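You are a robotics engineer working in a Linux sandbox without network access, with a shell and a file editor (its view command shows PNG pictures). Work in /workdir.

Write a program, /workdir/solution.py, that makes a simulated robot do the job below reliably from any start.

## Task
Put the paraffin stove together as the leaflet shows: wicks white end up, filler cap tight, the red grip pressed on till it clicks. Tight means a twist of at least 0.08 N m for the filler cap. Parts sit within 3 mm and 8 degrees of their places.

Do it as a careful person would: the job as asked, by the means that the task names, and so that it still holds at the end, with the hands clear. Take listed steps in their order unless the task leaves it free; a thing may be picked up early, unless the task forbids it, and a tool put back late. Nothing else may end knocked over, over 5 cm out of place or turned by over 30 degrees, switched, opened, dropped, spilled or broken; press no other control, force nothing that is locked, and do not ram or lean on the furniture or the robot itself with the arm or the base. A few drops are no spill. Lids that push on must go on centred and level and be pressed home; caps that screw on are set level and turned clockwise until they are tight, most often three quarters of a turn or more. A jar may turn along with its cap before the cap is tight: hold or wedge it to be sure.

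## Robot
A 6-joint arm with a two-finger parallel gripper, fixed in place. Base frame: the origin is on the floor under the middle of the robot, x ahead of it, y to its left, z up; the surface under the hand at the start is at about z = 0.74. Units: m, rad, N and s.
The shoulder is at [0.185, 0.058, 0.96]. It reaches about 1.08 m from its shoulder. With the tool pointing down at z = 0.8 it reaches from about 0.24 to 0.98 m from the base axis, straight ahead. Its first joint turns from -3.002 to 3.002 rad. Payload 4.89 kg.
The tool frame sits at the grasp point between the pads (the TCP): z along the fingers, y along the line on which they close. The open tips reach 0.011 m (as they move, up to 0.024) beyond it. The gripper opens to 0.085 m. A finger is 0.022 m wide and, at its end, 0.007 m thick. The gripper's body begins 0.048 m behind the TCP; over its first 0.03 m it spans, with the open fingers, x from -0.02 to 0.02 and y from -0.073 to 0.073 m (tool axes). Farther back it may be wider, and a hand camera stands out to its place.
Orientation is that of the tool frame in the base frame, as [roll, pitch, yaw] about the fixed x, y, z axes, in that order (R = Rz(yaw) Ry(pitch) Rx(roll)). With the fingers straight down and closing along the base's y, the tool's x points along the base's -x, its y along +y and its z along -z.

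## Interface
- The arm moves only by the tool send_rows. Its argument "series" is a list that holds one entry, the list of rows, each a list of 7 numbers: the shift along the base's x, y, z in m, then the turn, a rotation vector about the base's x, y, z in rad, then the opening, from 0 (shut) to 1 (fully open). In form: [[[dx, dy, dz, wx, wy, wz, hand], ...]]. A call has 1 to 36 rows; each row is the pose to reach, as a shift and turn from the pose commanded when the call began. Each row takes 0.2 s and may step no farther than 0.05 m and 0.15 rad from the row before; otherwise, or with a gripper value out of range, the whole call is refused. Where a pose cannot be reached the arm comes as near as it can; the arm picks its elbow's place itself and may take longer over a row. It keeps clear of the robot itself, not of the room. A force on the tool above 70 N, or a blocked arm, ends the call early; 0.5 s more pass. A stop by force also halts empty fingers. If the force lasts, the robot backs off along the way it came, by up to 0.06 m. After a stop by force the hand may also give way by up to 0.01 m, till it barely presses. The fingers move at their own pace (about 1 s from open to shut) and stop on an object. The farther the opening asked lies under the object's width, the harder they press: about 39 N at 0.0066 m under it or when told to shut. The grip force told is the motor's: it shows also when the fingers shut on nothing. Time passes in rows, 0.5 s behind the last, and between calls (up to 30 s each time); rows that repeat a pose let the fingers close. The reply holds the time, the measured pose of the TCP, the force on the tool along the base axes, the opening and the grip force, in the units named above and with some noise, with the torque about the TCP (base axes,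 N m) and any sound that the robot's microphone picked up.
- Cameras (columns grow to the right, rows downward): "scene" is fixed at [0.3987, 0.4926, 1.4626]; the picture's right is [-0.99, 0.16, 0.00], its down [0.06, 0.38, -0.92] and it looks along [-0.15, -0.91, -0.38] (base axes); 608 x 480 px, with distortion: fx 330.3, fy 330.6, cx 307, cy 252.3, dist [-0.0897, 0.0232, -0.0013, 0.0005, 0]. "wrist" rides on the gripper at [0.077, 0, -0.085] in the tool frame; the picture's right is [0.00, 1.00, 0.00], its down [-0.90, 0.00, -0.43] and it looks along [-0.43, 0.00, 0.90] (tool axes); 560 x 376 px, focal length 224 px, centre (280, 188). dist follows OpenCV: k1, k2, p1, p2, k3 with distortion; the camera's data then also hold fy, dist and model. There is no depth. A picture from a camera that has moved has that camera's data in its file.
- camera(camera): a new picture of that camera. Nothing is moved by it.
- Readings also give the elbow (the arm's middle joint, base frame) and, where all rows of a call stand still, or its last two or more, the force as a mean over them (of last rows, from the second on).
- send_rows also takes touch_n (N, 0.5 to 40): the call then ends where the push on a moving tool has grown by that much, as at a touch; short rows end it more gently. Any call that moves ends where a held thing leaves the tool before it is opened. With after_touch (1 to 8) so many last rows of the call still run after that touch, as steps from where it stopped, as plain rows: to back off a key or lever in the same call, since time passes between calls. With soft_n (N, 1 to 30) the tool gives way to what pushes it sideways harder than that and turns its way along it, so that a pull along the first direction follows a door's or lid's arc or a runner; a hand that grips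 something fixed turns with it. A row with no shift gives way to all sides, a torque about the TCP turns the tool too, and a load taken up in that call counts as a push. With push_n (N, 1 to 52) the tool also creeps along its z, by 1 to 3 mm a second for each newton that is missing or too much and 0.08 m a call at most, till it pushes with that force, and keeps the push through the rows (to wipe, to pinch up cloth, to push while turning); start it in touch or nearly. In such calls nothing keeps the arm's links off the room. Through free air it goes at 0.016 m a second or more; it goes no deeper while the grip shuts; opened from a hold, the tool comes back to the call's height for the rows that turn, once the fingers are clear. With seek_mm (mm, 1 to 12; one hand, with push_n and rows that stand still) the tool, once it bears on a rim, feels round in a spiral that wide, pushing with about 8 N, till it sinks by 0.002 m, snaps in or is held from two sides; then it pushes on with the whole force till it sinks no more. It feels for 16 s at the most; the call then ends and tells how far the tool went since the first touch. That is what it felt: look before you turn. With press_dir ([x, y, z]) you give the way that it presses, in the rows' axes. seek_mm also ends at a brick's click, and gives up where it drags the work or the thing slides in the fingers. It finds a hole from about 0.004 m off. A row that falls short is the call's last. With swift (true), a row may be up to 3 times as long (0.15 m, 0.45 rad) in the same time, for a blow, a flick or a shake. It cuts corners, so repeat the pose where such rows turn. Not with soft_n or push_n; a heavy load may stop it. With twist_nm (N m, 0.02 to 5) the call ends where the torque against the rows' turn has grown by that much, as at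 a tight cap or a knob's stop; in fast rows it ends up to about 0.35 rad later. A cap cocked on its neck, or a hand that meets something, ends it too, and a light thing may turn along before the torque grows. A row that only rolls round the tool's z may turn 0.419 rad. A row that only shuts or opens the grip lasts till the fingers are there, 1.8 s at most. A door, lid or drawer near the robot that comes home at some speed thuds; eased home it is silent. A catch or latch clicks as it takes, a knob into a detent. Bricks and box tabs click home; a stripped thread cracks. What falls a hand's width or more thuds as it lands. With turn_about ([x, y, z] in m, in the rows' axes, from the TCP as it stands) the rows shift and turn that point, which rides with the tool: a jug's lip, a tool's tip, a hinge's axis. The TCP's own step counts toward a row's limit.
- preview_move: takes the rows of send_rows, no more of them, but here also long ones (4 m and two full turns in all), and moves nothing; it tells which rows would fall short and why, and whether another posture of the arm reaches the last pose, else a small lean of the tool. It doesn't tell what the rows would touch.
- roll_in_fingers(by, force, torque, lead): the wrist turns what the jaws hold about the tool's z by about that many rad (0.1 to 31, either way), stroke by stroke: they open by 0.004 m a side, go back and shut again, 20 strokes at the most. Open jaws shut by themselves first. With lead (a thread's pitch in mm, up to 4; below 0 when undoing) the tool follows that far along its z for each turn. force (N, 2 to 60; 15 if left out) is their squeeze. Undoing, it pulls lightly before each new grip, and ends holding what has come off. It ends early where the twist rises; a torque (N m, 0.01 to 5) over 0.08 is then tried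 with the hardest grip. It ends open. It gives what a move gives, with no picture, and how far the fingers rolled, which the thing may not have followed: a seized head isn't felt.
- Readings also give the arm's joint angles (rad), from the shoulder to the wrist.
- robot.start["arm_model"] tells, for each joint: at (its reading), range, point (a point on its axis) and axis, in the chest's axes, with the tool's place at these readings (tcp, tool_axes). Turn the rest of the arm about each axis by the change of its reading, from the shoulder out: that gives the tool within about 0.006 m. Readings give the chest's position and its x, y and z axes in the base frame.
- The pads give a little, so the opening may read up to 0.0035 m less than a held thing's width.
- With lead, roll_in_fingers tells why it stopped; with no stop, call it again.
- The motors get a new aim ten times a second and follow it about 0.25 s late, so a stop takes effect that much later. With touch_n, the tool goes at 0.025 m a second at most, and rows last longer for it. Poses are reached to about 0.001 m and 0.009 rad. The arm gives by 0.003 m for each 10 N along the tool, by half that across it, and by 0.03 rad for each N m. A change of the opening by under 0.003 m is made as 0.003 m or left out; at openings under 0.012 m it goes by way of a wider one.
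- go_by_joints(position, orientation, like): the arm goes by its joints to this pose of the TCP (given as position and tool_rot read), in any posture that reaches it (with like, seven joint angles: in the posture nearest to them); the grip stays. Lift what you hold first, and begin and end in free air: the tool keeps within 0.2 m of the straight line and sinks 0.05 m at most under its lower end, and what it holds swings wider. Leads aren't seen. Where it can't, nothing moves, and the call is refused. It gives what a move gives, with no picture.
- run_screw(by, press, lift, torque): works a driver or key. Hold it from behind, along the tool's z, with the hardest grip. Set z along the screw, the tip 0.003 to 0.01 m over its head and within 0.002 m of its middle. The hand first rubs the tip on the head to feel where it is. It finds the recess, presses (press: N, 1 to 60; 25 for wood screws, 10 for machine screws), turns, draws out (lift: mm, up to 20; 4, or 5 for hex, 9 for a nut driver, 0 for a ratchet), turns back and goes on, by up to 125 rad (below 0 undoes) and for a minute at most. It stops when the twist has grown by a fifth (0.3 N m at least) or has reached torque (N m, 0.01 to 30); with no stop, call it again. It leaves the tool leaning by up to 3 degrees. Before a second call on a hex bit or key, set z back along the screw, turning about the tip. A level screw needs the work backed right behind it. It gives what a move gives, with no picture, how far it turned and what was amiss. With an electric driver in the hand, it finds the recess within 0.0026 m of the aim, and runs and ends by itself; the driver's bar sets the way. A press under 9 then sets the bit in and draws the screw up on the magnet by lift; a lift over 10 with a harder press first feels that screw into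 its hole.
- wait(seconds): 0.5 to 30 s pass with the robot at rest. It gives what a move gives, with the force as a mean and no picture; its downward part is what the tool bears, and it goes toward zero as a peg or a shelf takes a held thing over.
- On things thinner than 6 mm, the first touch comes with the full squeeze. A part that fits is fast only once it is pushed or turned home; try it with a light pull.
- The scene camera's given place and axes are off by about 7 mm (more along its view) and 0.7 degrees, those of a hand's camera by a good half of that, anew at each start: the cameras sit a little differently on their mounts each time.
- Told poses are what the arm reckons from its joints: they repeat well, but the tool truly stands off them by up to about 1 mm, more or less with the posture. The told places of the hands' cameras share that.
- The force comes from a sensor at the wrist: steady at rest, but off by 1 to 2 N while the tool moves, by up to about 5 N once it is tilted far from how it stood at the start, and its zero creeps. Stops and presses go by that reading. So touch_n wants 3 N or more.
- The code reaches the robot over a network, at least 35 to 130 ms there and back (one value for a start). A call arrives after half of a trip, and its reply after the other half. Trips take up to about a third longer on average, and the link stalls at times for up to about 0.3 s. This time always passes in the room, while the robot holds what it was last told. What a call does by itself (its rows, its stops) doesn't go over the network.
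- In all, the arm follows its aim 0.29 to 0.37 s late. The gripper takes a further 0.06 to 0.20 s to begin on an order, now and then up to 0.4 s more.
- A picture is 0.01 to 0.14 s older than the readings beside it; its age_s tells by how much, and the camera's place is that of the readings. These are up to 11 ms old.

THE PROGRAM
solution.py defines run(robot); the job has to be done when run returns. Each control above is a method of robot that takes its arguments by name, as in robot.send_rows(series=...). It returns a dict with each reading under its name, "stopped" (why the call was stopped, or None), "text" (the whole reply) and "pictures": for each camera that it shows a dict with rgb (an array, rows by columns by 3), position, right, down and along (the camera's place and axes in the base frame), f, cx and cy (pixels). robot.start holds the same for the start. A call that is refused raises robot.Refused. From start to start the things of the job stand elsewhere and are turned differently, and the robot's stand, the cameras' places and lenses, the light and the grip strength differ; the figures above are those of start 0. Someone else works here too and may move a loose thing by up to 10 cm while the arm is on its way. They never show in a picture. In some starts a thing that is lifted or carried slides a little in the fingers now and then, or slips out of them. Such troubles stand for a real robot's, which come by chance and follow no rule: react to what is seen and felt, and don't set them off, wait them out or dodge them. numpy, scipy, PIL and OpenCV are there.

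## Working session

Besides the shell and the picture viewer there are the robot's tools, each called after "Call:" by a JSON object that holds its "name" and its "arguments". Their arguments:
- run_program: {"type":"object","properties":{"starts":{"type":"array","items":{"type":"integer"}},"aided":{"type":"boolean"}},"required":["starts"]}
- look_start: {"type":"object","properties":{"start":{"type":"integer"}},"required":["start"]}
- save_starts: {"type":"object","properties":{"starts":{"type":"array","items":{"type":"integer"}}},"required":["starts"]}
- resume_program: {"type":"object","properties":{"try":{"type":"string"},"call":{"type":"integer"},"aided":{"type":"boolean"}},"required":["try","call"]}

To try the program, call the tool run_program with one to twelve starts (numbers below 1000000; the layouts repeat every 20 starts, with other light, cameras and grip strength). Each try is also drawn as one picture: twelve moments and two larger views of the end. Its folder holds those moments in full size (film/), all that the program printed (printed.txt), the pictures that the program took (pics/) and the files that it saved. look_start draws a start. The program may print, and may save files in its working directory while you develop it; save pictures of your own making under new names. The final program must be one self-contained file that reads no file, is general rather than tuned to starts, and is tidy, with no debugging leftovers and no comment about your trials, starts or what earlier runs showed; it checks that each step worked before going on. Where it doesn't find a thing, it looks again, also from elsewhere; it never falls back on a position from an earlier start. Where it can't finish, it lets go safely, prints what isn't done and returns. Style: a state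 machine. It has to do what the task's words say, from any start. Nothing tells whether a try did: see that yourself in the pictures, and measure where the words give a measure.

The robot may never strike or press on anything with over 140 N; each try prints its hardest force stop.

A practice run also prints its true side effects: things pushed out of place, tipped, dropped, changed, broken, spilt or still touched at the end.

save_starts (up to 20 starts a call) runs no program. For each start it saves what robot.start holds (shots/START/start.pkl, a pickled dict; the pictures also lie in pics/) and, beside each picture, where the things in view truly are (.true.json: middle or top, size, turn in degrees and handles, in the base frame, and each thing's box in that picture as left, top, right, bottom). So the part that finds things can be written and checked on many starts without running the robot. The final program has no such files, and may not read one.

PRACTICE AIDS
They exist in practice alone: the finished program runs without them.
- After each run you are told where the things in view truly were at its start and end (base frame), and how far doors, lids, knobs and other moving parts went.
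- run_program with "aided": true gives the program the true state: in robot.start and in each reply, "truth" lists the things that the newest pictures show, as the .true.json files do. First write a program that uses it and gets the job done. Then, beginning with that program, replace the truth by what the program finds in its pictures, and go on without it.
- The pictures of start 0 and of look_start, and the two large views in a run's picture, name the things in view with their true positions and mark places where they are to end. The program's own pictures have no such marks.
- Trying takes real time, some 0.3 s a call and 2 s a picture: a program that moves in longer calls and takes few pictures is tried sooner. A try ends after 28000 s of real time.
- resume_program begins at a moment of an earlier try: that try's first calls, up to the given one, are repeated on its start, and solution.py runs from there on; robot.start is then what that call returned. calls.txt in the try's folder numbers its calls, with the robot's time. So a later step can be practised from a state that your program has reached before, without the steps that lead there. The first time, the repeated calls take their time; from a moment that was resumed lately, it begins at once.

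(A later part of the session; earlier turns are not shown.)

```bash
cd /workdir && cat src/e_fit.py
```

```text
# ---------------------------------------------------------------- fitting shapes to pictures

STANDING = 0.98  # the upward part of the axis of a thing that stands
SEATED = [0.001, 0.001, 0.002, 0.01, 0.01, 0.01]  # how far a part in a seat or a hole may be off


def unhidden(points, view, others):
    """Which points the view can see; `others` are (shape, pose) pairs that may hide them."""
    clear = view.sees(points)
    for shape, pose in others:
        back = pose.inv()
        clear[clear] &= ~shape.hides(back(view.camera.p), back(points[clear]))
    return clear


def in_sight(shape, pose, view, others=()):
    edges = shape.outline(pose.inv()(view.camera.p))
    points = pose(edges[:, :3])
    return edges[unhidden(points, view, others) & view.novel(*view.normals(points, edges[:, 3:6] @ pose.R.T))]


class Fit:
    """The pose that lays a shape's edges onto those in the pictures.

    `slack` says how far the pose may be off (shift and turn, in `frame`), and `play` how far the camera
    may be. `support` is the share of the `count` edge points in sight that the pictures bear out.
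    """

    def __init__(self, shape, pose, views, slack, others=(), frame=None, play=np.zeros(6), spans=(5, 3, 2, 1.5)):
        self.shape, self.views, self.frame = shape, views, frame or Pose(pose.p)
        self.local = self.frame.inv() @ pose
        self.scale = np.concatenate([slack, play])
        self.state = np.zeros(12)
        for span in spans:
            self.match(span, others)
            self.solve(span)
        self.pose, self.change = self.unpack(self.state)
        self.borne = self.clarity * (abs(self.misses(self.state)) < 0.9)
        self.support = float(self.borne.sum() / max(self.count, 12))

    def evidence(self, bar):
        """How much more of the edges is borne out than the share `bar`; edges that coincide count once."""
        shares = [[]]
        for _, _, places, _ in self.pairs:
            _, cell, crowd = np.unique(np.round(places / 3) @ [1, 1000], return_inverse=True, return_counts=True)
            shares.append(1 / crowd[cell])
        return float(np.concatenate(shares) @ (self.borne - bar))

    def unpack(self, state):
        step = state * self.scale
        return self.frame @ Pose(step[:3], turn(step[3:6])) @ self.local, step[6:]

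    def match(self, span, others):
        self.pairs, self.clarity, self.count = [], np.zeros(0), 0
        pose, change = self.unpack(self.state)
        for view in self.views:
            edges = in_sight(self.shape, pose, view, others)
            if len(edges):
                signs = edges[:, 9:] * (pose.tilt < 0.6 or span > 1.5)
                clarity, places, normals = view.edges_near(pose(edges[:, :3]), edges[:, 3:6] @ pose.R.T, signs, span,
                                                           view.error + change)
                self.pairs.append((view, edges[:, :3], places, normals))
                self.clarity = np.concatenate([self.clarity, clarity])
                self.count += len(edges)

    def misses(self, state):
        pose, change = self.unpack(state)
        return np.concatenate([[]] + [((view.project(pose(points), view.error + change) - places) * normals).sum(1)
                                      for view, points, places, normals in self.pairs])

    def solve(self, span):
        """One step of robust least squares, with the slack as the prior."""
        free = np.flatnonzero(self.scale)
        misses = self.misses(self.state)
        slopes = np.stack([(self.misses(self.state + 0.01 * np.eye(12)[k]) - misses) / 0.01 for k in free], 1)
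        step = np.zeros(len(free))
        for width in np.linspace(0.5, 0.25, 6) * span:
            weights = 1.5 * self.clarity / (1 + ((misses + slopes @ step) / width) ** 2)
            normal = slopes.T @ (slopes * weights[:, None]) + np.eye(len(free))
            step = -np.linalg.solve(normal, slopes.T @ (weights * misses) + self.state[free])
        self.state[free] += step


def fit_camera(shape, pose, views):
    """Fit a thing and the camera's mounting together, and correct the views: the Fit and the mounting's error."""
    results = []
    for guess in 0.007 * np.vstack([np.zeros(6), np.eye(6)[:3], -np.eye(6)[:3]]):
        for view in views:
            view.correct(guess)
        start = Pose(pose.p + at_height(views[0].told.R @ guess[:3], 0), pose.R)
        fit = Fit(shape, start, views, [0.01, 0.01, 0, 0, 0, 0.03], play=[0.006] * 3 + [0.008] * 3,
                  spans=(12, 10, 8, 6, 4, 3, 2, 1.5, 1.5))
        results.append((fit, guess + fit.change))
    fit, error = max(results, key=lambda result: result[0].support)
    for view in views:
        view.correct(error)
    return fit, error


def turned_right(shape, pose, views, others=()):
    """The best fit of the stove among the eight turns at which its wick tubes look alike."""
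    return max((Fit(shape, pose @ Pose(R=yawed(angle)), views, [0.002, 0.002, 0, 0, 0, 0.02], others, spans=(3, 2, 1.5))
                for angle in np.arange(8) * TAU / 8), key=lambda fit: fit.support)


def moved_guess(shape, pose, views, others):
    """The pose, shifted over the table and then turned to where the pictures bear the shape out best."""
    def merit(tried, offsets=np.zeros((1, 3))):
        total = 0
        for view in views:
            edges = in_sight(shape, tried, view, others)[::1 + 2 * (len(offsets) > 1)]
            fit, seen = view.agreement(tried(edges[:, :3]) + offsets[:, None], edges[:, 3:6] @ tried.R.T, 2)
            total += ((fit - 0.1) * seen).sum(1)
        return total

    grid = np.mgrid[-0.12:0.12:0.003, -0.12:0.12:0.003, :1].reshape(3, -1).T
    pose = pose.shifted(grid[merit(pose, grid).argmax()])
    pose = Fit(shape, pose, views, [0.003, 0.003, 0, 0, 0, 0], others).pose
    return max((pose @ Pose(R=yawed(angle)) for angle in np.arange(-0.8, 0.8, 0.03)), key=merit)


def fit_held(kind, pose, view, others, doubt):
    """Fit a part in the fingers, `doubt` from where it is believed, allowing that it has slid down or swung."""
    pinch = view.tool @ Pose([0, 0, tip_reach(view.gap) - 0.009])
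    slack = np.array([0.001, 0.0007, 0.0003, 0.008, 0.02, 0.008]) + doubt * np.array([1, 0, 1, 0, 15, 0])
    still = Fit(kind.shape, pose, [view], slack, others, pinch)
    edges = kind.shape.outline(pose.inv()(view.camera.p))
    lever = np.linalg.norm(pose(edges[:, :3]) - pinch.p, axis=1).max()
    guesses, scores = [], []
    for swing in np.arange(-12, 13) * 0.003 / lever if kind.period or doubt else (-0.02, 0, 0.02):
        for slide in np.arange(-3 * doubt, min(kind.shape.height - kind.tips - 0.002, 0.024), 0.0015):
            guess = pinch @ Pose(R=pitched(swing)) @ pinch.inv() @ pose.shifted(-UP * slide)
            fit, seen = view.agreement(guess(edges[:, :3]), edges[:, 3:6] @ guess.R.T, 1)
            guesses.append((guess, np.array([slide, swing * lever])))
            scores.append((fit * seen).sum() / (seen.sum() + 0.2 * len(edges)) - 0.1 * abs(swing))
    picks = []
    for k in np.argsort(scores)[::-1]:
        if len(picks) < 4 and all(abs(guesses[k][1] - move).sum() > 0.005 for _, move in picks):
            picks.append(guesses[k])
    slid = max((Fit(kind.shape, guess, [view], [0.0003 + doubt, 0.0007, 0.0015, 0.008, 0.02, 0.008], others, pinch,
                    spans=(3, 2, 1.5)) for guess, _ in picks), key=lambda fit: fit.support)
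    return slid if slid.support > still.support + 0.1 else still


def colour_match(kind, pose, views, table, others=(), shade=0.0):
    """How well the pictures show the kind's colour at this pose, from 0 to 1; it may be darker by `shade`."""
    match, standing = 1.0, pose.axis[2] > STANDING
    if standing and kind is STOVE_POST:
        return match  # a standing post mirrors the things round it and has no colour of its own
    for coat in kind.coats[:1] if standing else kind.coats:
        points = pose(coat.points)
        values = np.concatenate([coat.likeness(view.tints(points, table), shade)[unhidden(points, view, others)]
                                 for view in views])
        match *= values.sum() / max(len(values), 3) if coat is kind.coat else (values.sum() + 3) / (len(values) + 3)
    return float(match)


def likely_spots(kind, view, table, centre, span):
    """Upright poses round `centre` at which colour and edges suggest the kind, the best first."""
    steps = np.arange(-span, span, 0.004)
    spots = centre + np.stack([*np.meshgrid(steps, steps), np.zeros((len(steps),) * 2)], -1).reshape(-1, 3)
    coat = kind.coat
    spots = spots[view.sees(spots + coat.points[0]) | view.sees(spots + coat.points[3])]
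    skin = spots[:, None] + coat.points
    seen = view.sees(skin)
    colour = (coat.likeness(view.tints(skin, table)) * seen).sum(1) / np.maximum(seen.sum(1), 0.6 * len(coat.points))
    keep = np.argsort(-colour)[:min(600 if kind.period else 3000, (colour > 0.3).sum())]
    spots, colour = spots[keep], colour[keep]
    angles = np.arange(0, kind.period, 0.1) if kind.period else np.zeros(1)
    scores = np.zeros((len(angles), len(spots)))
    for row, angle in zip(scores, angles):
        edges = spun(kind.shape.edges[::1 + len(kind.shape.edges) // 150], angle)
        points = spots[:, None] + edges[:, :3]
        fit, seen = view.agreement(points, edges[:, 3:6], 2)
        seen *= ((view.camera.p - points) * edges[:, 6:9]).sum(2) >= 0
        row[:] = colour ** 0.5 * (fit * seen).sum(1) / (seen.sum(1) + 0.1 * len(edges))
    best, poses = scores.max(0), []
    while len(poses) < 3 and len(best) and best.max() > 0.04:
        k = best.argmax()
        poses.append(Pose(spots[k], yawed(angles[scores[:, k].argmax()])))
        best[np.linalg.norm(spots - spots[k], axis=1) < 0.012] = 0
    return poses


def on_table(kind, pose, views, table, others):
    """Whether bare table shows round a thing that stands at this pose."""
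    points = pose(hoop(kind.shape.radius + 0.012, 0, count=24))
    others = [*others, (kind.shape, pose)]
    tints = np.concatenate([view.tints(points, table)[unhidden(points, view, others)] for view in views])
    return (abs(tints[:, :2]).max(1) < 0.06).sum() > 0.25 * len(tints)


def search(kind, views, table, centre, span, others=(), height_slack=0.0):
    """Where the kind stands upright, within `span` of `centre`: a Fit, or None."""
    best, merit = None, 0.0
    slack = [0.006, 0.006, height_slack, 0, 0, 0.1 * bool(kind.period)]
    for view in views:
        for pose in likely_spots(kind, view, table, centre, span):
            fit = Fit(kind.shape, pose, views, slack, others)
            colour = colour_match(kind, fit.pose, views, table, others)
            free = all(shape.distance(place.inv()(fit.pose(kind.coat.points))).min() > 0 for shape, place in others)
            if (free and fit.support > 0.45 and colour > 0.4 and fit.support * colour ** 0.3 > merit
                    and on_table(kind, fit.pose, views, table, others)):
                best, merit = fit, fit.support * colour ** 0.3
    return best


def bare_table(points, views, table):
    """Which points of the table's plane some view shows to be bare."""
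    return np.any([view.sees(points) & (abs(view.tints(points, table)[..., :2]).max(-1) < 0.06) for view in views], 0)


def find_leaflet(stove, views, table):
    """The pose of the leaflet that leans behind the stove, from the line where its paper begins; or None."""
    grid = np.stack(np.meshgrid(np.arange(-0.36, -0.13, 0.004), np.arange(-0.5, 0.5, 0.004), 0), -1)[:, :, 0]
    points = stove(grid)
    paper = np.any([view.sees(points) & (PAPER.likeness(view.tints(points, table)) > 0.5) for view in views], 0)
    paper &= ~bare_table(points, views, table)
    paper = grid[cv2.morphologyEx(paper.astype(np.uint8), cv2.MORPH_OPEN, np.ones((5, 2))) > 0]
    if len(paper) < 100:
        return None
    bands = []
    for angle in np.arange(-0.35, 0.35, 0.025):
        turned = paper @ yawed(angle)
        front = np.percentile(turned[:, 0], 99.5)
        bands.append((turned[turned[:, 0] > front - 0.025, 1], front, angle))
    band, front, angle = max(bands, key=lambda found: len(found[0]))
    foot = Pose([front, (band.min() + band.max()) / 2, 0], pitched(-0.33))
    return stove @ Pose(R=yawed(angle)) @ foot


def green_spots(view, height):
    """The places at this height that look most like the stove's green tank, the best first."""
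    steps = np.arange(-1.2, 1.2, 0.01)
    grid = np.stack([*np.meshgrid(steps, steps), np.full((len(steps),) * 2, height)], -1)
    red, green, blue = np.moveaxis(view.colour(grid), -1, 0)
    mask = ((green > 1.25 * red + 2) & (green > 1.1 * blue + 2)).astype(np.float32)
    score = (cv2.blur(mask, (25, 25)) - cv2.blur(mask, (45, 45))) * (np.linalg.norm(grid[..., :2], axis=2) < 1.2)
    spots = []
    while len(spots) < 3 and score.max() > 0.03:
        spots.append(grid[np.unravel_index(score.argmax(), score.shape)])
        score[np.linalg.norm(grid - spots[-1], axis=2) < 0.25] = 0
    return spots
```

View /workdir/v/a.png

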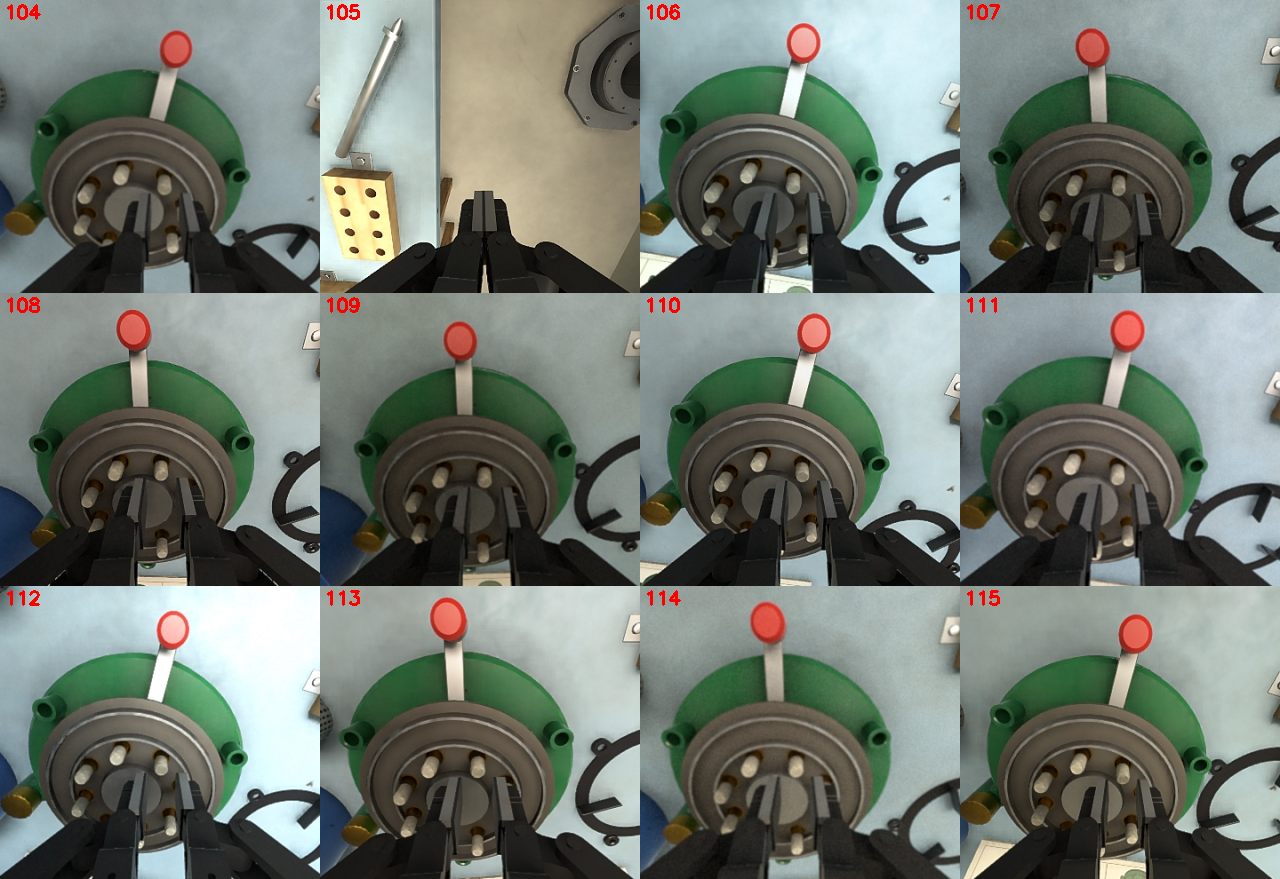

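View /workdir/v/b.png

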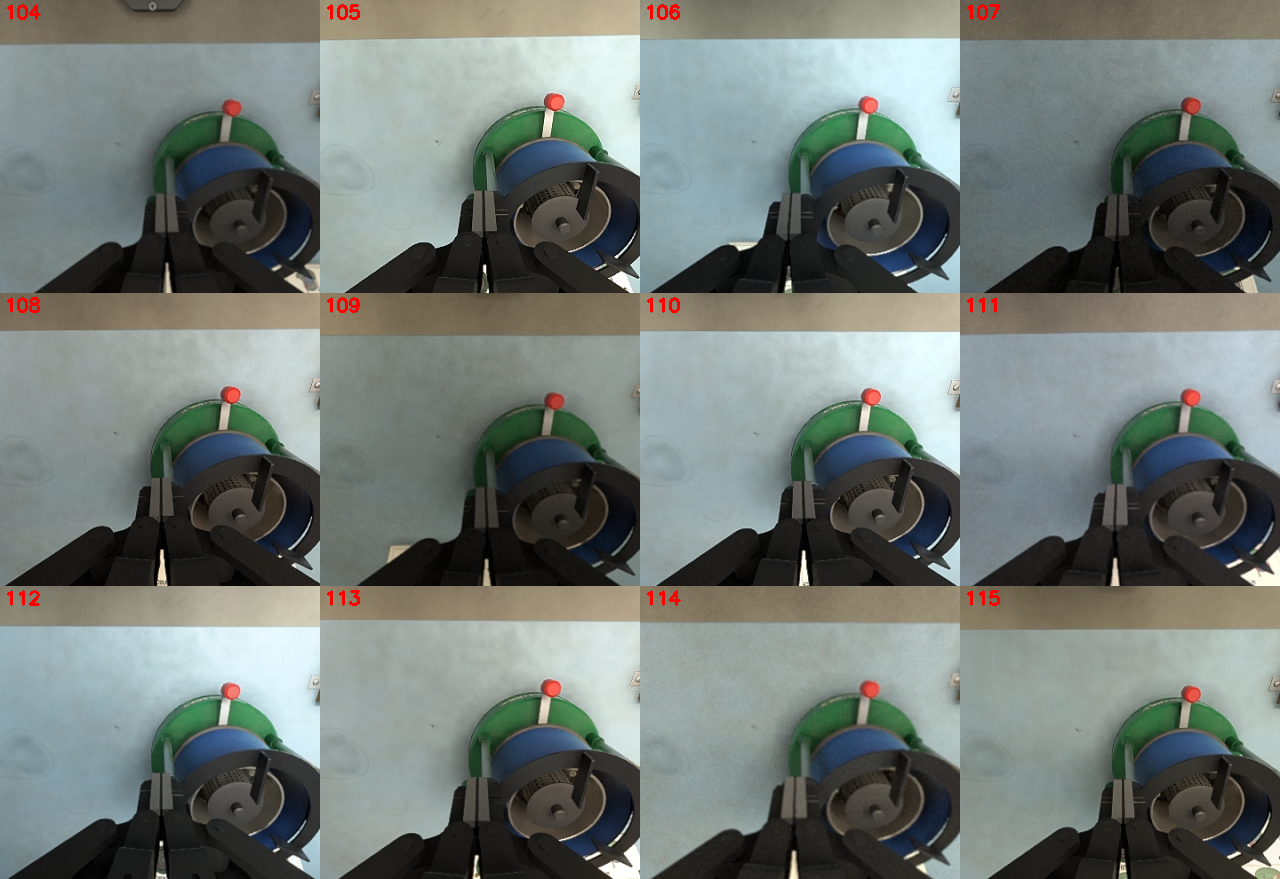

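```bash
cd /workdir && cat src/c_view.py && cat t54.py t55.py && cat pst.py && cat dev.py && cat trace.py
```

```text
# ---------------------------------------------------------------- pictures

def told_pose(picture):
    u, _, vt = np.linalg.svd(np.stack([picture[k] for k in ("right", "down", "along")], 1).astype(float))
    return Pose(picture["position"], u @ vt)


def sample(image, pixels):
    """Bilinear samples of an image at pixel places of any shape; zero outside."""
    places = np.clip(pixels, -9, 9000).astype(np.float32).reshape(-1, 2)
    count = len(places)
    grid = np.concatenate([places, np.zeros((-count % 512 + 512, 2), np.float32)]).reshape(-1, 512, 2)
    values = cv2.remap(image, grid, None, cv2.INTER_LINEAR)
    return values.reshape(-1, *image.shape[2:])[:count].reshape(*pixels.shape[:-1], *image.shape[2:])


def doubled(directions):
    """Directions with their angles doubled, which makes opposite ones alike."""
    x, y = directions[..., 0], directions[..., 1]
    return np.stack([x * x - y * y, 2 * x * y], -1)


def hand_hulls(gap):
    """Convex pieces, in the tool frame, that cover what the wrist camera sees of the hand."""
    tip, half = tip_reach(gap), gap / 2

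    def slab(side, x, inner, outer, z):
        return [(a, side * b, z) for a in (-x, x) for b in (inner, outer)]

    tip -= 0.001
    hulls = [slab(1, 0.021, -0.04, 0.04, -0.054) + slab(1, 0.04, -0.04, 0.04, -0.085)]
    for side in (-1, 1):
        hulls += [slab(side, 0.011, half, half + 0.007, tip) + slab(side, 0.011, half, half + 0.007, tip - 0.04),
                  slab(side, 0.007, half + 0.002, half + 0.014, tip - 0.007)
                  + slab(side, 0.007, half + 0.002, half + 0.015, tip - 0.04),
                  slab(side, 0.01, half + 0.002, half + 0.014, tip - 0.038)
                  + slab(side, 0.018, half, half + 0.014, tip - 0.052) + slab(side, 0.018, 0.005, 0.02, -0.072),
                  slab(side, 0.007, half + 0.01, half + 0.031, tip - 0.041)
                  + slab(side, 0.007, 0.035, 0.066 + 0.1 * gap, -0.058 - 0.25 * gap)
                  + slab(side, 0.007, 0.035, 0.06, -0.09)]
    return [np.array(h) for h in hulls]


class View:
    """A picture with its camera. `error` corrects the told camera by a shift and a turn."""

    def __init__(self, picture, error=np.zeros(6), tool=None, gap=FULL_GAP):
        self.picture, self.told, self.tool, self.gap = picture, told_pose(picture), tool, gap
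        self.size = np.array(picture["rgb"].shape[1::-1])
        self.rgb = cv2.GaussianBlur(picture["rgb"].astype(np.float32), (0, 0), 0.6)
        self.tone = np.sqrt(self.rgb + 8) * 20
        self.grain = 1.5 + float(np.median(np.linalg.norm(np.diff(self.tone, axis=0), axis=2)))
        self.fields, self.known = {}, None
        self.correct(error)

    def correct(self, error):
        self.error = np.array(error)
        self.camera = self.camera_with(error)
        self.fields.clear()
        self.free = np.ones(self.rgb.shape[:2], np.float32)
        self.free[:3], self.free[-3:], self.free[:, :3], self.free[:, -3:] = 0, 0, 0, 0
        if self.tool is not None:
            for hull in hand_hulls(self.gap):
                corners = np.clip(self.project(self.tool(hull)), -3000, 3000)
                cv2.fillConvexPoly(self.free, cv2.convexHull(np.round(corners).astype(np.int32)), 0)
            self.free = cv2.erode(self.free, np.ones((3, 3)))

    def camera_with(self, error):
        return self.told @ Pose(error[:3], turn(error[3:6]))

    def project(self, points, error=None):
        camera, error = (self.camera, self.error) if error is None else (self.camera_with(error), error)
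        local = (points - camera.p) @ camera.R
        xy = local[..., :2] / np.maximum(local[..., 2:], 1e-3)
        picture = self.picture
        if "dist" in picture:
            k1, k2 = picture["dist"][:2]
            r2 = np.minimum((xy ** 2).sum(-1, keepdims=True), 3)
            xy = xy * (1 + k1 * r2 + k2 * r2 ** 2)
        focal = np.array([picture["f"], picture.get("fy", picture["f"])])
        return xy * focal + [picture["cx"], picture["cy"]]

    def without(self, things):
        """This view, blind to edges along the outlines of these things, so that nothing else is fitted to them."""
        view = View(self.picture, self.error, self.tool, self.gap)
        view.known = np.zeros((*self.free.shape, 2), np.float32)
        for shape, pose in things:
            edges = in_sight(shape, pose, self, [thing for thing in things if thing[1] is not pose])
            ends = [self.project(pose(edges[:, :3] + edges[:, 3:6] * s)) for s in (-0.003, 0.003)]
            for a, b in zip(*ends):
                way = doubled(unit(b - a)[::-1] * [-1, 1])
                cv2.line(view.known, np.round(a).astype(int), np.round(b).astype(int), way.tolist(), 2)
        return view

    def novel(self, pixels, normals):
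        """Whether edges at these places would be other than the known ones."""
        return self.known is None or (sample(self.known, pixels) * doubled(normals)).sum(-1) < 0.6

    def sees(self, points):
        return sample(self.free, self.project(points)) > 0.9

    def colour(self, points):
        return sample(self.rgb, self.project(points))

    def tints(self, points, table):
        """Colours against the table's, as logarithms: red over green, blue over green, brightness."""
        ratio = np.log(((self.rgb if points is None else self.colour(points)) + 6) / (table + 6))
        return ratio[..., [0, 2, 1]] - ratio[..., 1:2] * [1, 1, 0]

    def table_colour(self):
        """The commonest of the cool colours in sight."""
        colours = self.rgb[self.free > 0] + 6
        colours = colours[(colours[:, 2] > 0.95 * colours[:, 0]) & (colours[:, 1] > 60)]
        cells = np.round(np.log(colours[:, ::2] / colours[:, 1:2]) / 0.025) @ [1, 1000]
        values, counts = np.unique(cells, return_counts=True)
        return np.median(colours[cells == values[counts.argmax()]], 0) - 6

    def field(self, blur):
        """Edge directions as doubled angles, with strong and moderate edges counting nearly alike."""
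        if blur not in self.fields:
            smooth = cv2.GaussianBlur(self.tone, (0, 0), 0.5 + 0.25 * blur)
            gx, gy = (cv2.Sobel(smooth, cv2.CV_32F, *d, scale=0.125) for d in ((1, 0), (0, 1)))
            field = doubled(np.stack([gx, gy], -1)).sum(2)
            strength = np.linalg.norm(field, axis=2)
            nearby = cv2.GaussianBlur(cv2.dilate(strength, np.ones((3, 3))), (0, 0), 1.0)
            field *= (self.free / (nearby + 25 + 4 * np.median(strength)))[..., None]
            if self.known is not None:
                field -= self.known * np.maximum((field * self.known).sum(2, keepdims=True), 0)
            self.fields[blur] = cv2.GaussianBlur(field, (0, 0), blur) if blur else field
        return self.fields[blur]

    def normals(self, points, tangents, error=None):
        pixels = self.project(points, error)
        along = unit(self.project(points + 1e-4 * tangents, error) - pixels)
        return pixels, np.stack([-along[..., 1], along[..., 0]], -1)

    def agreement(self, points, tangents, blur):
        """For each model point, how well a picture edge runs along it (-1 to 1), and if it is in sight."""
        pixels, n = self.normals(points, tangents)
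        return (sample(self.field(blur), pixels) * doubled(n)).sum(-1), sample(self.free, pixels)

    def edges_near(self, points, tangents, signs, span, error=None):
        """The picture edge within `span` pixels of each model point: how clear it is, place and normal.

        A row of `signs` that is not zero says how the colour has to change from inside to outside.
        """
        pixels, n = self.normals(points, tangents, error)
        steps = np.arange(-span - 0.5, span + 0.51, 0.25)
        profile = sample(self.tone, pixels[:, None] + n[:, None] * steps[:, None])
        slope, steps = profile[:, 4:] - profile[:, :-4], steps[2:-2]
        strength = np.where(signs.any(1)[:, None], (slope * signs[:, None]).sum(2), np.linalg.norm(slope, axis=2))
        peak = (strength[:, 1:-1] >= strength[:, :-2]) & (strength[:, 1:-1] > strength[:, 2:])
        merit = np.where(peak, strength[:, 1:-1], 0) * np.exp(-0.7 * (steps[1:-1] / span) ** 2)
        best, rows = merit.argmax(1) + 1, np.arange(len(points))
        before, top, after = (strength[rows, best + k] for k in (-1, 0, 1))
        offset = steps[best] + 0.125 * np.clip((before - after) / np.minimum(before - 2 * top + after, -1e-6), -1, 1)
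        places = pixels + n * offset[:, None]
        found = (merit.max(1) > 0) & (sample(self.free, places) > 0.9) & self.novel(places, n)
        return found * np.clip(top / self.grain - 1, 0, 1), places, n
exec(open('/workdir/dev.py').read())
L=run_log('023_start105');e=L[-1];b=bench_of(e);table=e['table']
d='runs/022_start105';fs=sorted(glob.glob(d+'/pics/*_wrist.png'),key=lambda f:int(f.split('/')[-1].split('_')[0]))
MR=Pose(*e['tool']).R.T@told_pose(e['picture']).R
def pv(k,gap=0.):
    p=json.load(open(fs[k][:-3]+'json'));p['rgb']=np.array(Image.open(fs[k]).convert('RGB'));c=told_pose(p);R=c.R@MR.T
    return View(p,e['error'],Pose(c.p-R@CAMERA,R),gap)
post=b.parts[15];S=b.seat(post);ring=b.parts[17];ring.seated=False;ring.pose=None;post.seated=False;post.pose=None
if __name__=='__main__':
    V=[pv(k) for k in range(121,126)];print('seat',S.p, 'stove fit',Fit(b.assembly(),b.stove,V,[.001,.001,0,0,0,.005]).support)
    best=[]
    for a in np.arange(12)*TAU/12:
        f=Fit(POST,S.shifted(.016*radial(a)),V,[.004,.004,.003,.05,.05,0],b.things(),spans=(8,6,4,3,2,1.5));best.append(f)
    for f in sorted(best,key=lambda f:-f.support)[:3]: print('%.2f'%f.support,f.count,(b.stove.R.T@(f.pose.p-S.p)*1000).round(1),'tilt %.3f'%f.pose.tilt,'col',colour_match(STOVE_POST,f.pose,V,table,b.things(),.3),rests(POST,f.pose,b.level,b.things()))
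    T=max(best,key=lambda f:f.support).pose
    F=search_fallen(STOVE_POST,V,table,at_height(S.p,b.level),.146,b.things(),b.nests(post),[S],.55);print([(round(f.support,2),round(f.merit),(f.pose.p-S.p).round(3)) for f in F[:3]])
    for k in (83,84,85):
        v=pv(k,.012);print(k,'tool',(b.stove.R.T@(v.tool.p-S.p)*1000).round(1),'slant %.1f'%(180-np.degrees(v.tool.tilt)))
    v=pv(86,.02);f=Fit(POST,S,[v],SEATED,b.things());print('check',f.support,f.count)
    ims=[overlay(v,[(POST,T)],2,400,others=b.things()) for v in V[:4]]
    cv2.imwrite('v/a.png',np.hstack(ims))
__name__='x';exec(open('/workdir/t54.py').read())
V={k:pv(k,.0118) for k in (83,84,85)}
t=V[84].tool;H0=t.inv()@Pose(S.p+UP*.028,S.R)
def sw(v,H,a,s):
    pinch=Pose([0,0,tip_reach(v.gap)-.009]);return v.tool@pinch@Pose(R=pitched(a))@pinch.inv()@H@Pose(-UP*s)
others=b.things(post);rows=[]
for k,v in V.items():
    f=fit_held(STOVE_POST,v.tool@H0,v,others,.001);h=v.tool.inv()@f.pose
    print(k,'fit sup %.2f'%f.support,f.count,'swing %.1f'%np.degrees(np.arcsin((h.R@H0.R.T)[0,2])),'foot',(b.stove.R.T@(f.pose.p-v.tool(H0.p))*1000).round(1),'nominal foot',(b.stove.R.T@(v.tool(H0.p)-S.p)*1000).round(1))
    for a in (-.15,-.1,-.05,0,.05,.1,.15):
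        print('    %5.2f'%a,' '.join('%.2f'%Fit(POST,sw(v,H0,a,s),[v],[.0003,.0007,.0003,.008,.002,.008],others,v.tool@Pose([0,0,tip_reach(v.gap)-.009]),spans=(2,1.5)).support for s in np.arange(-.006,.0121,.003)),end='')
        print() if a in(-.05,.05,.15) else 0
    im=overlay(v,[(POST,v.tool@H0),(STOVE,b.stove)],5);c=(v.project(v.tool(H0.p))+.5)*5
    rows.append(cv2.getRectSubPix(im,(400,500),(float(c[0]),float(c[1])+60)))
cv2.imwrite('v/a.png',np.hstack(rows))
import glob,sys,re
for f in sorted(glob.glob('runs/%s*/trace.txt'%sys.argv[1])):
    L=open(f).read().splitlines();plan=None;out=None
    for l in L:
        if 'PLAN' in l: plan=l
        if l[:1].isalpha():
            st=l.split()[0]
            if st=='aim' and re.search(sys.argv[2],l) and 'rescue' in plan: out=[f[5:16],re.sub(r'.*direct |tcp ','',plan)];touch=0
            elif out and st not in('insert','release','check'): print(*out,'T%d'%touch,'->',st);out=None
        if out:
            if 'held sup' in l: out.append('|'+re.sub(r' +held sup| moved.*\] tilt|true ','',l).strip())
            if 'TOUCH' in l: touch+=1
            if 'above seat' in l and st=='insert': out.append('AS'+l.split()[2])
            if 'fit POST' in l or 'fit WICK' in l: out.append('chk'+l.split()[3])
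import glob,pickle,json,time
for f in sorted(glob.glob('/workdir/src/[a-z]_*.py')): exec(compile(open(f).read(),f,'exec'))
from pk import *
from scipy.optimize import least_squares
np.set_printoptions(precision=4,suppress=True,linewidth=200)
TB=yawed(-np.pi/4)
def overlay(view,items,scale=3,box=None,mask=False,gain=1.0,others=()):
    im=cv2.resize(np.clip(view.picture['rgb'][...,::-1]*float(gain),0,255).astype(np.uint8),None,fx=scale,fy=scale,interpolation=cv2.INTER_CUBIC)
    allp=[]
    if mask:
        m=cv2.resize(view.free,None,fx=scale,fy=scale,interpolation=cv2.INTER_NEAREST)<.5
        im[m]=im[m]*.8+np.array([40,0,40])
    for sh,po in items:
        e=in_sight(sh,po,view,others)
        px=view.project(po(e[:,:3]));allp.append(view.project(po(sh.edges[:,:3])))
        for q in px: cv2.circle(im,tuple(np.round(((q+.5)*scale-.5)*4).astype(int).tolist()),4,(255,0,255),-1,cv2.LINE_AA,2)
    if box:
        a=np.vstack(allp);c=((a.min(0)+a.max(0))/2+.5)*scale
        im=cv2.getRectSubPix(im,(box,box),(float(round(c[0]))+.5,float(round(c[1]))+.5))
    return im
def views_of(run,err=np.zeros(6)):
    out=[]
    for p in load(run):
        if 'tool' in p: t=Pose(*p['tool']);g=p['gap']
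        else:
            t=told_pose(p)@MOUNT1.inv();g=p.get('gap',0.085)
        out.append(View(p,err,t,g))
    return out
_st=pickle.load(open('/workdir/shots/1/start.pkl','rb'))
MOUNT1=Pose(_st['position'],Rotation.from_euler('xyz',_st['tool_rot']).as_matrix()).inv()@told_pose(_st['pictures']['wrist'])
def truth(s):
    T={}
    for c in ('scene','wrist'):
        for t in json.load(open(f'/workdir/shots/{s}/pics/000_{c}.true.json'))['things']:
            T.setdefault(t['name'],{})[tuple(t['centre'])]=t
    return {k:list(v.values()) for k,v in T.items()}
def stove_truth(s):
    W=np.mean([t['centre'] for t in truth(s)['stove wick']],0)
    return Pose(at_height(W+TB@[.14,-.25,0],.74),yawed(.75*np.pi))
CAL1=np.array([-0.0034,0.005,-0.0007,0.0065,0.0041,-0.0019])
def measure(name,obs,make,x0,shape=None,spans=(2,1.5,1.2,1.0),sig=None):
    """obs: list of (view,pose); make(x)->edges"""
    x=np.array(x0,float);sig=np.ones(len(x))*.01 if sig is None else np.array(sig)
    for span in spans:
        pairs=[];n=0
        for v,po in obs:
            e=make(x);keep=v.sees(po(e[:,:3]))&(((po.inv()(v.camera.p)-e[:,:3])*e[:,6:9]).sum(1)>=0)
            if shape is not None: keep&=~shape.hides(po.inv()(v.camera.p),e[:,:3],-.0012)
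            if not keep.any(): continue
            ok,pl,no=v.edges_near(po(e[:,:3]),e[:,3:6]@po.R.T,e[:,9:],span)
            pairs.append((v,po,(ok>.3)&keep,pl,no));n+=keep.sum()
        def res(y):
            e=make(y);return np.concatenate([((v.project(po(e[:,:3]))-pl)*no).sum(1)[ok] for v,po,ok,pl,no in pairs]+[(y-x0)/sig])
        r=least_squares(res,x,loss='cauchy',f_scale=.4,x_scale=.001,diff_step=None);x=r.x
    print(f'{name:14s}',np.round(x*1000,2),'med %.2f'%np.median(abs(r.fun)),'sup %.2f'%((abs(r.fun)<.6).sum()/n),n)
    return x
def circ(r,z,at=(0,0),change=PLAIN,n=48,facing=0):
    a=np.arange(n)*TAU/n
    return edge_rows(at_height(at,z)+r*radial(a),radial(a+np.pi/2),change,facing)
def dsc(r,z0,z1,at=(0,0),change=PLAIN,n=48): return np.vstack([circ(r,z0,at,change,n,1),circ(r,z1,at,change,n,-1)])
def seg(a,b,change=PLAIN,n=12,facing=0):
    a=np.array(a,float);b=np.array(b,float);s=(np.arange(n)+.5)[:,None]/n
    return edge_rows(a+(b-a)*s,np.tile(unit(b-a),(n,1)),change,facing)
def blk(x0,x1,y,z0,z1,change=PLAIN,n=12):
    c=[(x1,y),(x0,y),(x0,-y),(x1,-y),(x1,y)]
    return np.vstack([seg((*c[i],z),(*c[i+1],z),change,n,f) for i in range(4) for z,f in ((z0,1),(z1,-1))])
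def calibrated(s):
    V=views_of(f'007_start{s}');S=stove_truth(s)
    f=Fit(STOVE,S,V,[.01,.01,0,0,0,.03],play=[.005]*3+[.008]*3,spans=(10,8,6,4,3,2,1.5,1.5))
    for v in V: v.correct(f.change)
    return V,f
from PIL import Image
def run_log(run): return pickle.load(open(f'/workdir/runs/{run}/log.pkl','rb'))
def run_view(run,n,log=None):
    e=(log or run_log(run))[n]
    fs=sorted(glob.glob(f'/workdir/runs/{run}/pics/*_wrist.png'),key=lambda f:int(f.split('/')[-1].split('_')[0]))
    L=len(log or run_log(run));fs=fs[len(fs)-L:]
    p=dict(e['picture'],rgb=np.array(Image.open(fs[n]).convert('RGB')))
    if run<'011': p['position']=Pose(*e['tool'])(CAMERA)
    return View(p,fixed(run)[0] if run<'011' and FIX else e['error'],Pose(*e['tool']),e['gap']),e
def bench_of(e):
    b=Bench();b.stove=Pose(*e['stove'])
    for k in (WICK_STAND,POST_STAND):
        if k.name in e['racks']: b.racks[k]=Pose(*e['racks'][k.name])
    for p,q in zip(b.parts,e['poses']): p.pose=q and Pose(*q)
    for p,q in zip(b.parts,e.get('seated',())): p.seated=q
    if e.get('leaflet'): b.leaflet=Pose(*e['leaflet'])
    return b

FIX=False
def fixed(run): return pickle.load(open('/workdir/fix.pkl','rb'))[run]


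# ---- development trace
import pickle as _pk, traceback as _tb
_LOG=[];_N=[0]
def _pp(p): return None if p is None else (p.p.copy(),p.R.copy())
def _mm(v): return '['+' '.join('%.1f'%(1000*x) for x in v)+']'
def _say(*a):
    open('trace.txt','a').write(' '.join(map(str,a))+'\n')
_look0=Job.look
def _look(self):
    v=_look0(self);v.n=_N[0];_N[0]+=1
    b=self.bench
    _LOG.append(dict(n=v.n,state=self._st,tool=_pp(v.tool),gap=v.gap,error=self.error.copy(),table=self.table,hold=_pp(self.hold),part=b.parts.index(self.part) if self.part else None,
        stove=_pp(b.stove),leaflet=_pp(b.leaflet),racks={k.name:_pp(p) for k,p in b.racks.items()},poses=[_pp(p.pose) for p in b.parts],seated=[p.seated for p in b.parts],t=self.arm.reading['time_s'],
        picture={k:x for k,x in v.picture.items() if k!='rgb'}))
    _LOG[-1]['truth']=_T[0]
    if _T[0] and self.hold: _say('     TRUE-held',_truth(self.part.kind,self.arm.pose@self.hold))
    _pk.dump(_LOG,open('log.pkl','wb'))
    _say('   pic',v.n);return v
Job.look=_look
_fit0=Fit.__init__;_Q=[0]
def _fit(self,shape,pose,views,*a,**k):
    _fit0(self,shape,pose,views,*a,**k)
    if not _Q[0]:
        nm=([n for n,x in globals().items() if x is shape]+['ASSEMBLY'])[0]
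        _say('     fit',nm,'sup %.2f'%self.support,self.count,_mm((self.state*self.scale)[:6]),_mm(self.change) if self.change.any() else '')
Fit.__init__=_fit
def _quiet(f,tell):
    def g(*a,**k):
        _Q[0]+=1
        try: r=f(*a,**k)
        finally: _Q[0]-=1
        if not _Q[0]: tell(r,*a)
        return r
    return g
search=_quiet(search,lambda f,kind,*a:_say('     search',kind.name,f and ('sup %.2f'%f.support,_mm(f.pose.p),'%.0f'%np.degrees(f.pose.yaw))))
search_fallen=_quiet(search_fallen,lambda F,kind,*a:_say('     FALLEN',' ; '.join('s%.2f m%.0f c%.2f t%.0f %s %s'%(f.support,f.merit,f.colour,np.degrees(f.pose.tilt),_mm(f.pose(kind.shape.middle)),_truth(kind,f.pose,5)) for f in F[:3])))
fit_held=_quiet(fit_held,lambda f,kind,pose,view,*a:_say('     held sup %.2f'%f.support,f.count,'moved',_mm((f.pose.p-pose.p)@view.tool.R),'tilt %.3f'%f.pose.tilt,_truth(kind,f.pose)))
fit_camera=_quiet(fit_camera,lambda r,*a:_say('     camera sup %.2f'%r[0].support,_mm(r[1])))
colour_match=_quiet(colour_match,lambda c,*a:_say('     colour %.2f'%c))
Job.review=_quiet(Job.review,lambda *a:0)
Planner.place_for=_quiet(Planner.place_for,lambda q,s,part,plan,*a:_say('     PLACE',_mm(q.p),'tilt %.0f slant %.0f'%(np.degrees(q.tilt),180-np.degrees((q@plan.grasp).tilt))))
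Planner.picking=_quiet(Planner.picking,lambda p,*a:_say('     PLAN',p and 'cost %.1f %s %s slant %.0f lean %.0f tcp %s'%(p.cost,'usual' if p.family.usual else 'rescue','direct' if p.direct else 'aside',180-np.degrees((p.pose@p.grasp).tilt),180-np.degrees(p.grasp.tilt),_mm(p.grasp.p))))
_ms0=Bench.move_stove
def _ms(self,pose): _say('     STOVE MOVED',_mm(pose.p-self.stove.p),'%.3f'%(pose.yaw-self.stove.yaw));_ms0(self,pose)
Bench.move_stove=_ms
_note0=Arm.note
def _note(self,r):
    _note0(self,r)
    ex=[l for l in r['text'].splitlines() if l.split(':')[0].strip() not in ('time_s','position','tool_rot','contact_force','moment','finger_gap','grasp_force','joint angles','elbow','chest position','chest axes','mean force') and not l.startswith('joints allow')]
    _say('      t%.1f'%r['time_s'],_mm(self.pose.p),'F',np.round(self.force,1).tolist(),'gap %.1f'%(1000*r['finger_gap']),' | '.join(('TOUCH' if 'as much as was asked' in e else e[:160]) for e in ex))
Arm.note=_note
def _wrap(name):
    f=getattr(Job,name)
    def g(self,*a):
        self._st=name;p=self.part
        _say('%s %s'%(name,'' if p is None else '%s#%d'%(p.kind.name,self.bench.parts.index(p))))
        try: r=f(self,*a)
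        except Exception as e:
            _say('  !!',repr(e) if isinstance(e,Trouble) else _tb.format_exc());raise
        if self.hold and self.target and name in('aim','insert'): _say('   above seat %.1f'%(1000*self.above_seat()),'off',_mm((self.arm.pose(self.hold.p)-self.target.p)[:2]),'tilt %.3f'%(self.arm.pose@self.hold).tilt)
        return r
    g.__name__=name;setattr(Job,name,g)
for _n in ('find_stove calibrate survey find_part hunt inspect approach take lift carry set_aside aim insert tighten release press check recover finish look_over give_up report nudge clear_way').split():
    if hasattr(Job,_n): _wrap(_n)

_T=[None]
class _Proxy:
    def __init__(s,r): s._r=r
    def __getattr__(s,k): return getattr(s._r,k)
    def camera(s,**k):
        r=s._r.camera(**k);_T[0]=r.get('truth');return r
def _truth(kind,pose,back=1):
    T=[t for e in _LOG[-back:] if e['truth'] for t in (e['truth']['things'] if isinstance(e['truth'],dict) else e['truth'])]
    w=kind.name.split();mid=pose(kind.shape.middle)
    T=[t for t in T if w[-1] in t['name'] and 'centre' in t and (w[-1]!='sleeve' or w[0] in t['name'])]
    if not T: return ''
    t=min(T,key=lambda t:np.linalg.norm(t['centre']-mid))
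    return '(true %s t%s)'%(_mm(t['centre']-mid),t.get('tilt'))
_run0=run
def run(robot): _run0(_Proxy(robot))
```

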